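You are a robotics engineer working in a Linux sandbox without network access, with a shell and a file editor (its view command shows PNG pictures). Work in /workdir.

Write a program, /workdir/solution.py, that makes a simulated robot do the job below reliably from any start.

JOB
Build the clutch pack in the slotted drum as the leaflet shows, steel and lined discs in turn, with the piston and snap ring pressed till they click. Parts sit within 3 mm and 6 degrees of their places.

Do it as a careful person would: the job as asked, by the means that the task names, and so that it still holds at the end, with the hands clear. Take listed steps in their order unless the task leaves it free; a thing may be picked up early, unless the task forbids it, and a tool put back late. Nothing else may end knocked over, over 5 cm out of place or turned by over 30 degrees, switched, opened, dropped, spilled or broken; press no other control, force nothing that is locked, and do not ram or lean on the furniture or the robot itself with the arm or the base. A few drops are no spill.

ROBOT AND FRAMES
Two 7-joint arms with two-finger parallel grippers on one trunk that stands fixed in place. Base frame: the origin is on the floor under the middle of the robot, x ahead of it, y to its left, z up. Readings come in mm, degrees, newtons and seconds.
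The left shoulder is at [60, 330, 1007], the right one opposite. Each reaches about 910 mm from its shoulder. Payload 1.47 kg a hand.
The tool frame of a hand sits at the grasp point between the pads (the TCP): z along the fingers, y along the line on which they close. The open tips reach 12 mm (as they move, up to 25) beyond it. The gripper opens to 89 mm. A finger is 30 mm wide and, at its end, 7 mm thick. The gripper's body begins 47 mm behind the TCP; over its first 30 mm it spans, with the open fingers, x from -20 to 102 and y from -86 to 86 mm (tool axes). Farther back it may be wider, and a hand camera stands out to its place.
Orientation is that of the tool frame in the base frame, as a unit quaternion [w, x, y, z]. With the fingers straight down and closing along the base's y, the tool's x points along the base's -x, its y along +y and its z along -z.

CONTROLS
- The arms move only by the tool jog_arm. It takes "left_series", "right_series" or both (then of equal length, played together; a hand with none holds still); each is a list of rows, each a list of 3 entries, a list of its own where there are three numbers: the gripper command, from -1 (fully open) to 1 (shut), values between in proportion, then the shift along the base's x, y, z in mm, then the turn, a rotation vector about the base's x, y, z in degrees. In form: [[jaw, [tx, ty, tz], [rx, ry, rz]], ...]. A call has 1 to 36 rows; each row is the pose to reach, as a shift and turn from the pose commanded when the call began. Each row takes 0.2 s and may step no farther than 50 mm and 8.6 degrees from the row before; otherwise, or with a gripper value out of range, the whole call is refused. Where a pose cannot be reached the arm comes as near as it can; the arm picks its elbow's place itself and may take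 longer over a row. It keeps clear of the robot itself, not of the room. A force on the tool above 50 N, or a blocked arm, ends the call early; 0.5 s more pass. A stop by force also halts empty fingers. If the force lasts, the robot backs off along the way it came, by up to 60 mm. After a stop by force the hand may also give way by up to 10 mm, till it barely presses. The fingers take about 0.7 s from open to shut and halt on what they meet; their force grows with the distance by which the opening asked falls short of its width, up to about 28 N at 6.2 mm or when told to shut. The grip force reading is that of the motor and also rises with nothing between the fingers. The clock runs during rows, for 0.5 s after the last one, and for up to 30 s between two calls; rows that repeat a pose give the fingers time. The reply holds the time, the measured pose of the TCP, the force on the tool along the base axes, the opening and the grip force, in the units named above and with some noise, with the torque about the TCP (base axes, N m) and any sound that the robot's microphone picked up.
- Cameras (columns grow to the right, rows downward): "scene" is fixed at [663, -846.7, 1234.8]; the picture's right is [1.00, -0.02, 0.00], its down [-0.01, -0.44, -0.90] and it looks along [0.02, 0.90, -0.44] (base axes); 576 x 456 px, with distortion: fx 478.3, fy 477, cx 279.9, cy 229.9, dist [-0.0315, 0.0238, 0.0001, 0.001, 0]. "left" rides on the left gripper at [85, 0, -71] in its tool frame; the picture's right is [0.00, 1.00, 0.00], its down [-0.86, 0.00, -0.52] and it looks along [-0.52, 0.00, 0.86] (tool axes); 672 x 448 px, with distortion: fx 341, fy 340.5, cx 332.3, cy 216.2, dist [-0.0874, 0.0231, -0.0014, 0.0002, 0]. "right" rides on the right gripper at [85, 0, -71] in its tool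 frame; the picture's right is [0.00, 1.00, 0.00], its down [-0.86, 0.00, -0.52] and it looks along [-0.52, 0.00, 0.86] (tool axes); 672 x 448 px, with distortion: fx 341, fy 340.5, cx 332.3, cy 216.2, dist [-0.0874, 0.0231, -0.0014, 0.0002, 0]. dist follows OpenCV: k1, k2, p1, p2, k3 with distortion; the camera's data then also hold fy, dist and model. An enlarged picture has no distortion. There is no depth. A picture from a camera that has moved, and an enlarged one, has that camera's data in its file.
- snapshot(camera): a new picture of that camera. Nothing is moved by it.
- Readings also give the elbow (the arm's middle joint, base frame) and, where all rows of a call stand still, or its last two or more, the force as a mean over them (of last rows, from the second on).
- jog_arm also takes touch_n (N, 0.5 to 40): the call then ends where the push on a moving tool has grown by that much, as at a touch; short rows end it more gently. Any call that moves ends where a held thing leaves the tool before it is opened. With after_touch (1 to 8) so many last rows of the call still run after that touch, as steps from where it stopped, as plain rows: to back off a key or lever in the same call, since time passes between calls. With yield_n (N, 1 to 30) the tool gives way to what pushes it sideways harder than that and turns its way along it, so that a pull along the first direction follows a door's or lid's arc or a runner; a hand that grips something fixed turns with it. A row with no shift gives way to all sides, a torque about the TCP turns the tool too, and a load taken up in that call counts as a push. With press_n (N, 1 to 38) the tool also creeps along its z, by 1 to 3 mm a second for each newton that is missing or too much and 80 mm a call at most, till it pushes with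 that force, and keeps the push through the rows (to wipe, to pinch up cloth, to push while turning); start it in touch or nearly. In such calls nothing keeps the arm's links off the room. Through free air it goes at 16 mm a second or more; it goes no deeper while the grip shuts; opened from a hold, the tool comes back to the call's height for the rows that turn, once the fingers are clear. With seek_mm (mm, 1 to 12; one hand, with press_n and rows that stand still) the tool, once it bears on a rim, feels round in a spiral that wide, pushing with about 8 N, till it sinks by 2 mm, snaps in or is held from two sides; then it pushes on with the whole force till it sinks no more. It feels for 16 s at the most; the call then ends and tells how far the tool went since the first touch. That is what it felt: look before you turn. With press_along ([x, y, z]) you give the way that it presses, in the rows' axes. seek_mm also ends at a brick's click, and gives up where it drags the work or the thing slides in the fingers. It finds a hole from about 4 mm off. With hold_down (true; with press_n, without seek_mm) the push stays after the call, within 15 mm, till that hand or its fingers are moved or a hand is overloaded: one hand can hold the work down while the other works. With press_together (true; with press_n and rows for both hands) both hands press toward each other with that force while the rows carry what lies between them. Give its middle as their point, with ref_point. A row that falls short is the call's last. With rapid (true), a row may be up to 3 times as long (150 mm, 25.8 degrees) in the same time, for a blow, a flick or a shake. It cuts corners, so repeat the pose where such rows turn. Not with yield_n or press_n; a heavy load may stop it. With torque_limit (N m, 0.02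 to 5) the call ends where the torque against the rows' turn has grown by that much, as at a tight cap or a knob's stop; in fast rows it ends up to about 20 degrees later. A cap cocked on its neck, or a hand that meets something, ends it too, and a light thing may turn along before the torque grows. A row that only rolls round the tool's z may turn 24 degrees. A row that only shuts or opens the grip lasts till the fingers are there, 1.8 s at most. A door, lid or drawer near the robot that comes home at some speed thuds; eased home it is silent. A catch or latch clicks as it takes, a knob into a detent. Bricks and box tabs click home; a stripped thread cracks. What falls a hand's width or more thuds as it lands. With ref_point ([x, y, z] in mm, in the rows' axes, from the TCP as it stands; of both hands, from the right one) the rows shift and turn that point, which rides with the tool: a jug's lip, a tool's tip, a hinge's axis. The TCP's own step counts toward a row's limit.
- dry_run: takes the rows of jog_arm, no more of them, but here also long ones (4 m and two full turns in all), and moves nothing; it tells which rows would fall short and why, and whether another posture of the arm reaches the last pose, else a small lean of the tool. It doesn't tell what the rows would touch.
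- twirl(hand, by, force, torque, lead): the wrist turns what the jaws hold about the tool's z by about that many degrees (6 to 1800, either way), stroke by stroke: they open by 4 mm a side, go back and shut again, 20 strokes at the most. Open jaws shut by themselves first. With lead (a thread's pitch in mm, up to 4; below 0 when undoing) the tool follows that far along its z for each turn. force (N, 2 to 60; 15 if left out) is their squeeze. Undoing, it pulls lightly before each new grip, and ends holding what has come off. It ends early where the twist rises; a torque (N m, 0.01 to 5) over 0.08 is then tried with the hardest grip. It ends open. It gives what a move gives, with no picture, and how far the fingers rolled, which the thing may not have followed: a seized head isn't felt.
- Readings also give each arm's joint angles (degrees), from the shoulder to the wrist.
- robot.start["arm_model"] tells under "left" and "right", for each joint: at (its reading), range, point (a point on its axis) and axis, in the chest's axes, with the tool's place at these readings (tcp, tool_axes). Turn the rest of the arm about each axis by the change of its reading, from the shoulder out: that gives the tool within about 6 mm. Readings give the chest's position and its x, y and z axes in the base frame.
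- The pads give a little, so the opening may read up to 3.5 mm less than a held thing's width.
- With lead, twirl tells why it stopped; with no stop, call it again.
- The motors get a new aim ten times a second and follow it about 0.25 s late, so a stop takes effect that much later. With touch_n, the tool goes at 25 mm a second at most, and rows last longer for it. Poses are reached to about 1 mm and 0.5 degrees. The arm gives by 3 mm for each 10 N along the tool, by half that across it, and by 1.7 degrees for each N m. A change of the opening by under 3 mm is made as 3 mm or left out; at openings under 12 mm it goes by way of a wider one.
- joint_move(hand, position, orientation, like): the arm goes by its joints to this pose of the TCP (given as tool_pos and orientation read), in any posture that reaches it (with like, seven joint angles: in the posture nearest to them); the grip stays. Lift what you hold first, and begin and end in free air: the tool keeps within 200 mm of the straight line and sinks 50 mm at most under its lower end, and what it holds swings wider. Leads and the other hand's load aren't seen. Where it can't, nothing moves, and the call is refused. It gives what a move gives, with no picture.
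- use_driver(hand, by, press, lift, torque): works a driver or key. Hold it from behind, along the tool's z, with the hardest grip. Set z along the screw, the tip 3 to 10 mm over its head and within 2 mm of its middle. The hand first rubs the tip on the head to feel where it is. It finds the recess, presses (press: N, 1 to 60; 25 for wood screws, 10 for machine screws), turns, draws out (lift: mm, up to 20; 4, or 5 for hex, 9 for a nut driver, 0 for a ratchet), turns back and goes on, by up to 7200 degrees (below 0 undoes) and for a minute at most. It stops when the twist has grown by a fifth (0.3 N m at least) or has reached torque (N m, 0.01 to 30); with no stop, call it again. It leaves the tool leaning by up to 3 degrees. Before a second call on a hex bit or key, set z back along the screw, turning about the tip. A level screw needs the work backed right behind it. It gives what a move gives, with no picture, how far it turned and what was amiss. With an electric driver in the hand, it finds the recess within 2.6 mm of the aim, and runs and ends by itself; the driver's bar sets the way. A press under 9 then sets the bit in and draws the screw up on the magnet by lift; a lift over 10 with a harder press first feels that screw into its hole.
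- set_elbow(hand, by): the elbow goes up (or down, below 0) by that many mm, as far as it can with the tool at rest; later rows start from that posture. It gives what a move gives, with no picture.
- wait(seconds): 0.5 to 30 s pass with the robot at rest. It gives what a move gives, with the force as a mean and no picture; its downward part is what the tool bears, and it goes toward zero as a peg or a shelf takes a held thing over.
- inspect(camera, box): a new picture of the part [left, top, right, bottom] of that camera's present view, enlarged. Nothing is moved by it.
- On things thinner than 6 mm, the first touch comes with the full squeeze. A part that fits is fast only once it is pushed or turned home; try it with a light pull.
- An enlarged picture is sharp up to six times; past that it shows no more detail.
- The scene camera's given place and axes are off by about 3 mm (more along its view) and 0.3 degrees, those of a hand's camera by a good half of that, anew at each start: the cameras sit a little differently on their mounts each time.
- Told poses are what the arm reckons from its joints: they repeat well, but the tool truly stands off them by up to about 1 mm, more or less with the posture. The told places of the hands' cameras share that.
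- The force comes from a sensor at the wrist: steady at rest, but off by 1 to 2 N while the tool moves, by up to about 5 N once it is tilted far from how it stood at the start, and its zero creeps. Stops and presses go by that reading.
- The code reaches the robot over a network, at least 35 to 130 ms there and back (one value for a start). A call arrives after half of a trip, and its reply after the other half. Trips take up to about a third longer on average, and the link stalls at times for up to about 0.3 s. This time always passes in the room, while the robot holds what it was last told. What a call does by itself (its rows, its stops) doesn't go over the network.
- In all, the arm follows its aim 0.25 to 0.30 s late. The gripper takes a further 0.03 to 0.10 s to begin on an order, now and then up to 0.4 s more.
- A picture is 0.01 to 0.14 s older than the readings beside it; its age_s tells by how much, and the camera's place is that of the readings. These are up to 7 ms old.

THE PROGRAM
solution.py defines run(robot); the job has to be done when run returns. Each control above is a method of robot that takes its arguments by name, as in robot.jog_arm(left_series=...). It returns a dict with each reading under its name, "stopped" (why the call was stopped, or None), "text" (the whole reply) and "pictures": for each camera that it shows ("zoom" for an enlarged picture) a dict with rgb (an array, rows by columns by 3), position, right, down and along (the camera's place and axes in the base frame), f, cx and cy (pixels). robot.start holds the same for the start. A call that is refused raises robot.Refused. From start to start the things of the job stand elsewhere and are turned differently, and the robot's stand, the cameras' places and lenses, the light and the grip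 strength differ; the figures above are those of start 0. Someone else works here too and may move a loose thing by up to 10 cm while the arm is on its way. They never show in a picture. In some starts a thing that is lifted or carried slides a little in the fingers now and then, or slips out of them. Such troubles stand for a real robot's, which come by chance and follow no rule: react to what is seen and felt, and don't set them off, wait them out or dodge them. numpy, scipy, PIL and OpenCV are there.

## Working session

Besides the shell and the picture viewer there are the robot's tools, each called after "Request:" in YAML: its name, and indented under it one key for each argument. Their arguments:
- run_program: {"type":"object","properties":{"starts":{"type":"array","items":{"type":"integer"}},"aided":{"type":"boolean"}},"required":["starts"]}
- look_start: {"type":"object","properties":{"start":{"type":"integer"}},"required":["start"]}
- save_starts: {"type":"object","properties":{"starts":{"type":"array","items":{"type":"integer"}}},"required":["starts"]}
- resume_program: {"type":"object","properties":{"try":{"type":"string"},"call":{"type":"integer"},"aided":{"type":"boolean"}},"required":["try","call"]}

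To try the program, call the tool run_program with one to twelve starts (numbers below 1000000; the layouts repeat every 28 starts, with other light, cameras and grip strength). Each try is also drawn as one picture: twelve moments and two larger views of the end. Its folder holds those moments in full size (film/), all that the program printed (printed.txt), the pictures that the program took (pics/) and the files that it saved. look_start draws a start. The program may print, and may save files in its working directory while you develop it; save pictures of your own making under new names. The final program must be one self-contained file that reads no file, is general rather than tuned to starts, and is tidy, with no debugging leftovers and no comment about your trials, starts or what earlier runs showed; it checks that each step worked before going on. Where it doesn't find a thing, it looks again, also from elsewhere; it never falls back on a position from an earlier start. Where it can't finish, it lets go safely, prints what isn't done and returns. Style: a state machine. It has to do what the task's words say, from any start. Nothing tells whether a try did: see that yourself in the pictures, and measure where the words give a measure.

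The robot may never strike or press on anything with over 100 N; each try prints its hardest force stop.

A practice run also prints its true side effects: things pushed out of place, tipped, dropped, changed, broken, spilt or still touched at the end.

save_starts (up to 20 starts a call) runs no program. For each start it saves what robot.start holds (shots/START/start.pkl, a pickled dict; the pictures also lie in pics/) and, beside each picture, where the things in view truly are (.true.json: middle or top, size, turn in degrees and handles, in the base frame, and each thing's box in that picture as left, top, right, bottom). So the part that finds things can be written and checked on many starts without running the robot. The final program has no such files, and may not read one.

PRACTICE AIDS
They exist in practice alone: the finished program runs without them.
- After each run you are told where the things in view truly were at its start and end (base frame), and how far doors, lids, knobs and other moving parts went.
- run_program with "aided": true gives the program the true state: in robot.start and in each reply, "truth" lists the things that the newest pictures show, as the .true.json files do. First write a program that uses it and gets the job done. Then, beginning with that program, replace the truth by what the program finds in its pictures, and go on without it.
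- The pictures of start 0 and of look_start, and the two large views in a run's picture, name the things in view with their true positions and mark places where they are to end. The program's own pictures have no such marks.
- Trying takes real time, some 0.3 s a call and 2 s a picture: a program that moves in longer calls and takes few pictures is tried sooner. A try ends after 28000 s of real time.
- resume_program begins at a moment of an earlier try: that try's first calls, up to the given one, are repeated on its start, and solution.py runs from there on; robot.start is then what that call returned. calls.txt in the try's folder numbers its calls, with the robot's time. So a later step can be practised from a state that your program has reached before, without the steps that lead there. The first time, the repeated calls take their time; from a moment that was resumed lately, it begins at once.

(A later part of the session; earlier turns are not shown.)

View /workdir/tmp/pre0.png

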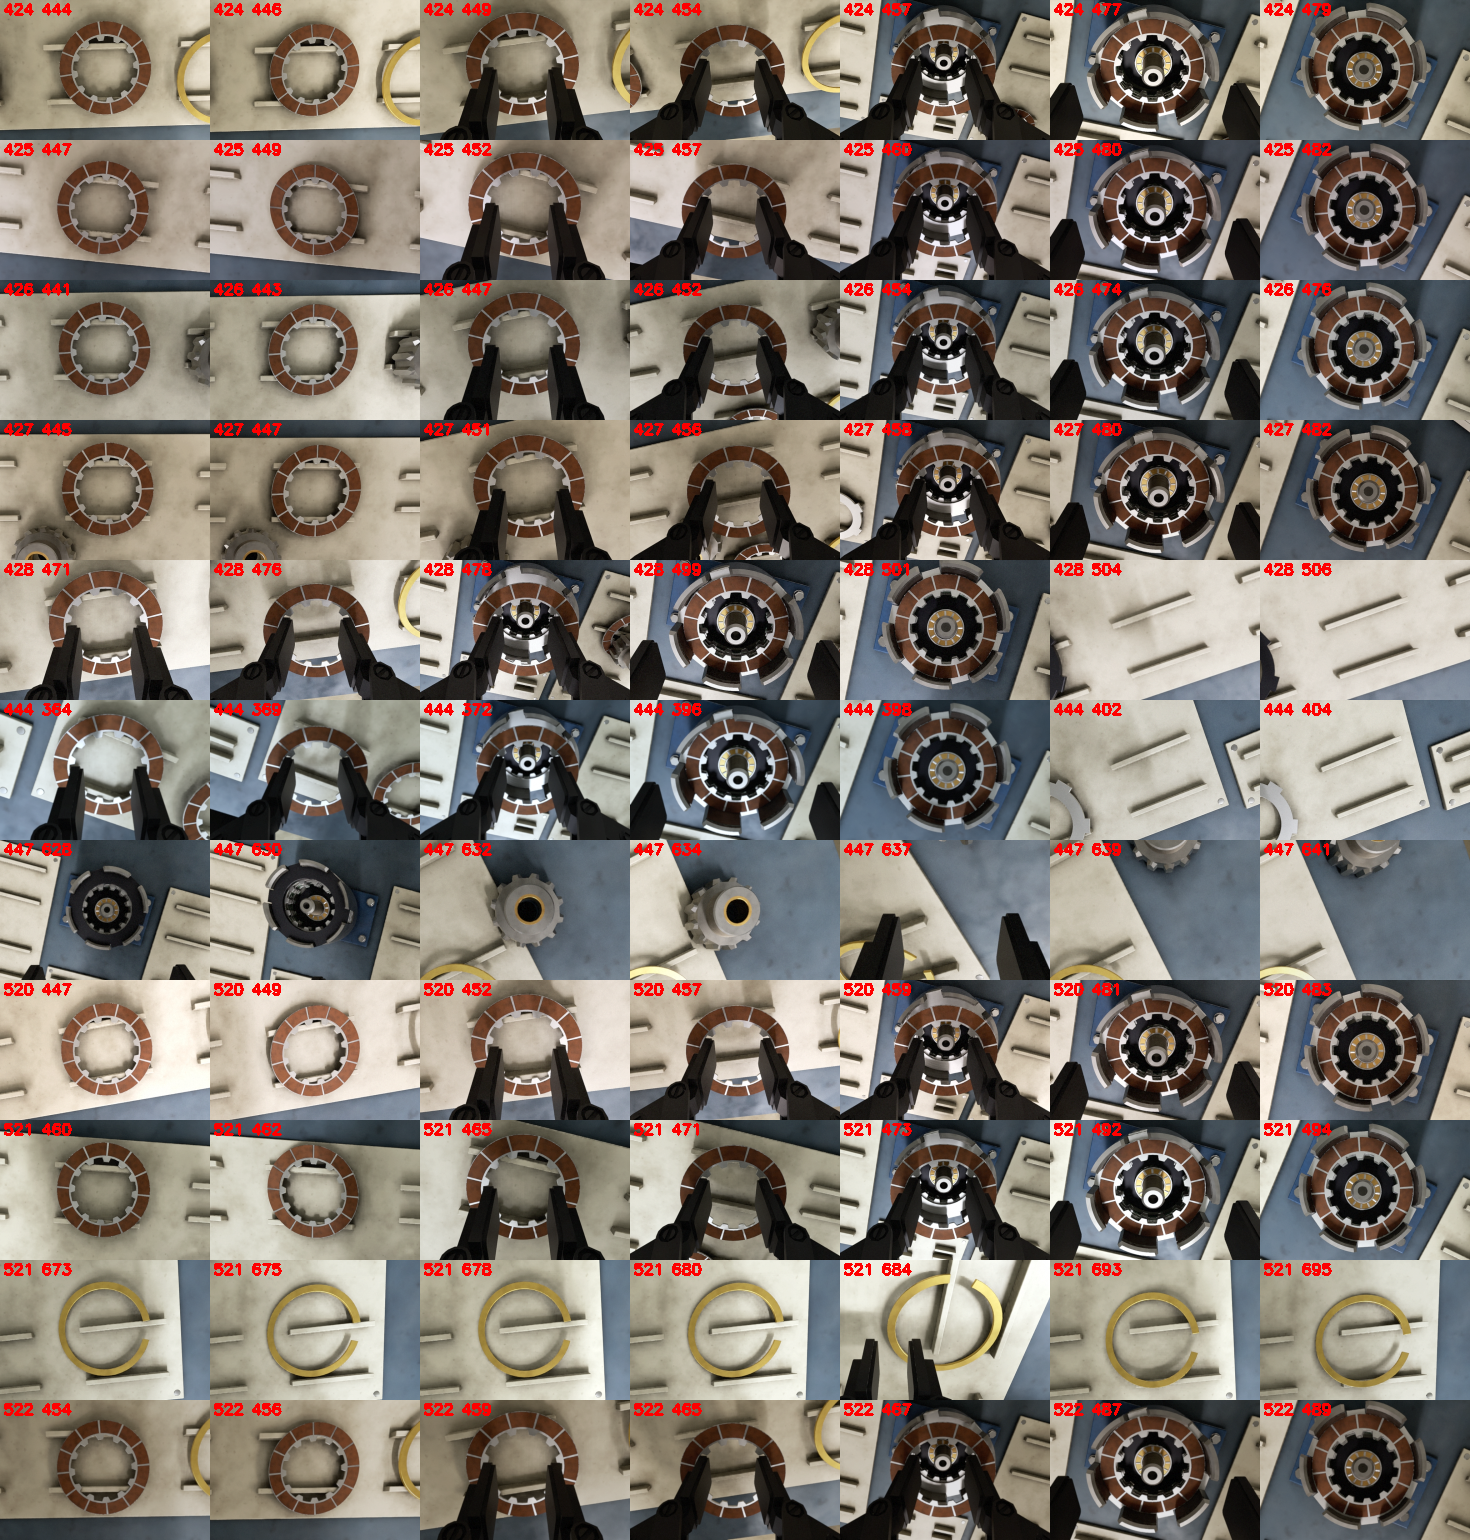

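View /workdir/tmp/pre1.png

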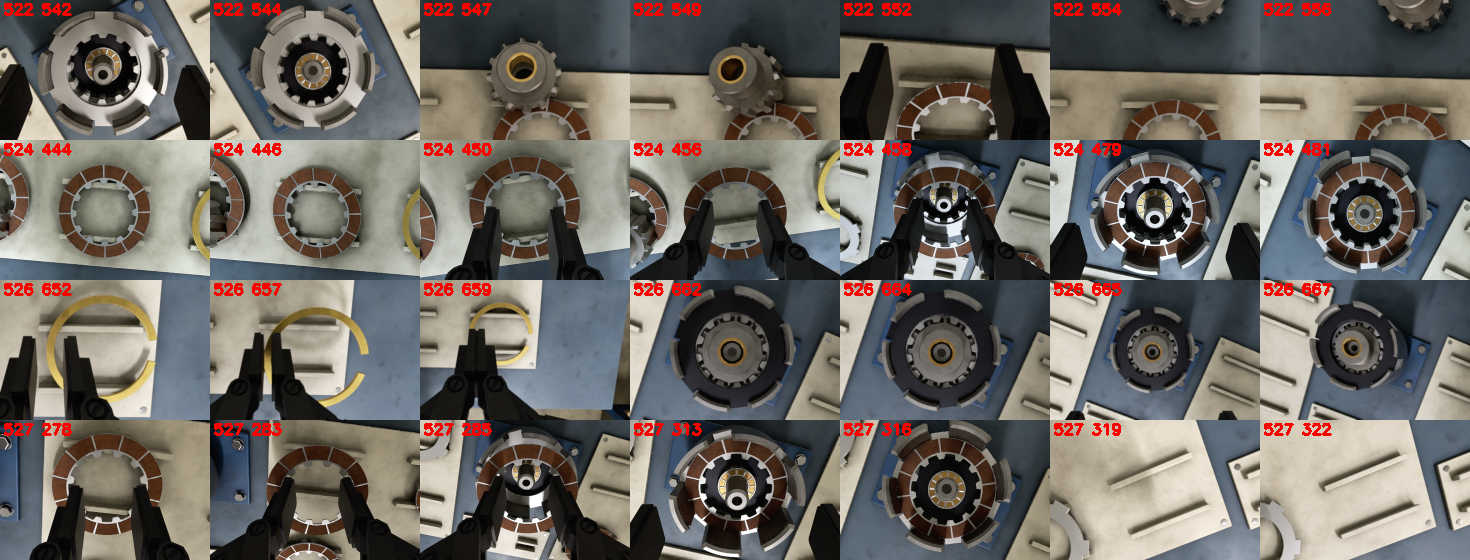

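```bash
cd /workdir && cmp solution.py runs/066_start527/solution.py && cmp solution.py /tmp/final_063.py && echo "solution.py is the file that was tried" && tail -3 solution.py
```

```text
solution.py is the file that was tried

def run(robot):
    Job(robot).run()
```

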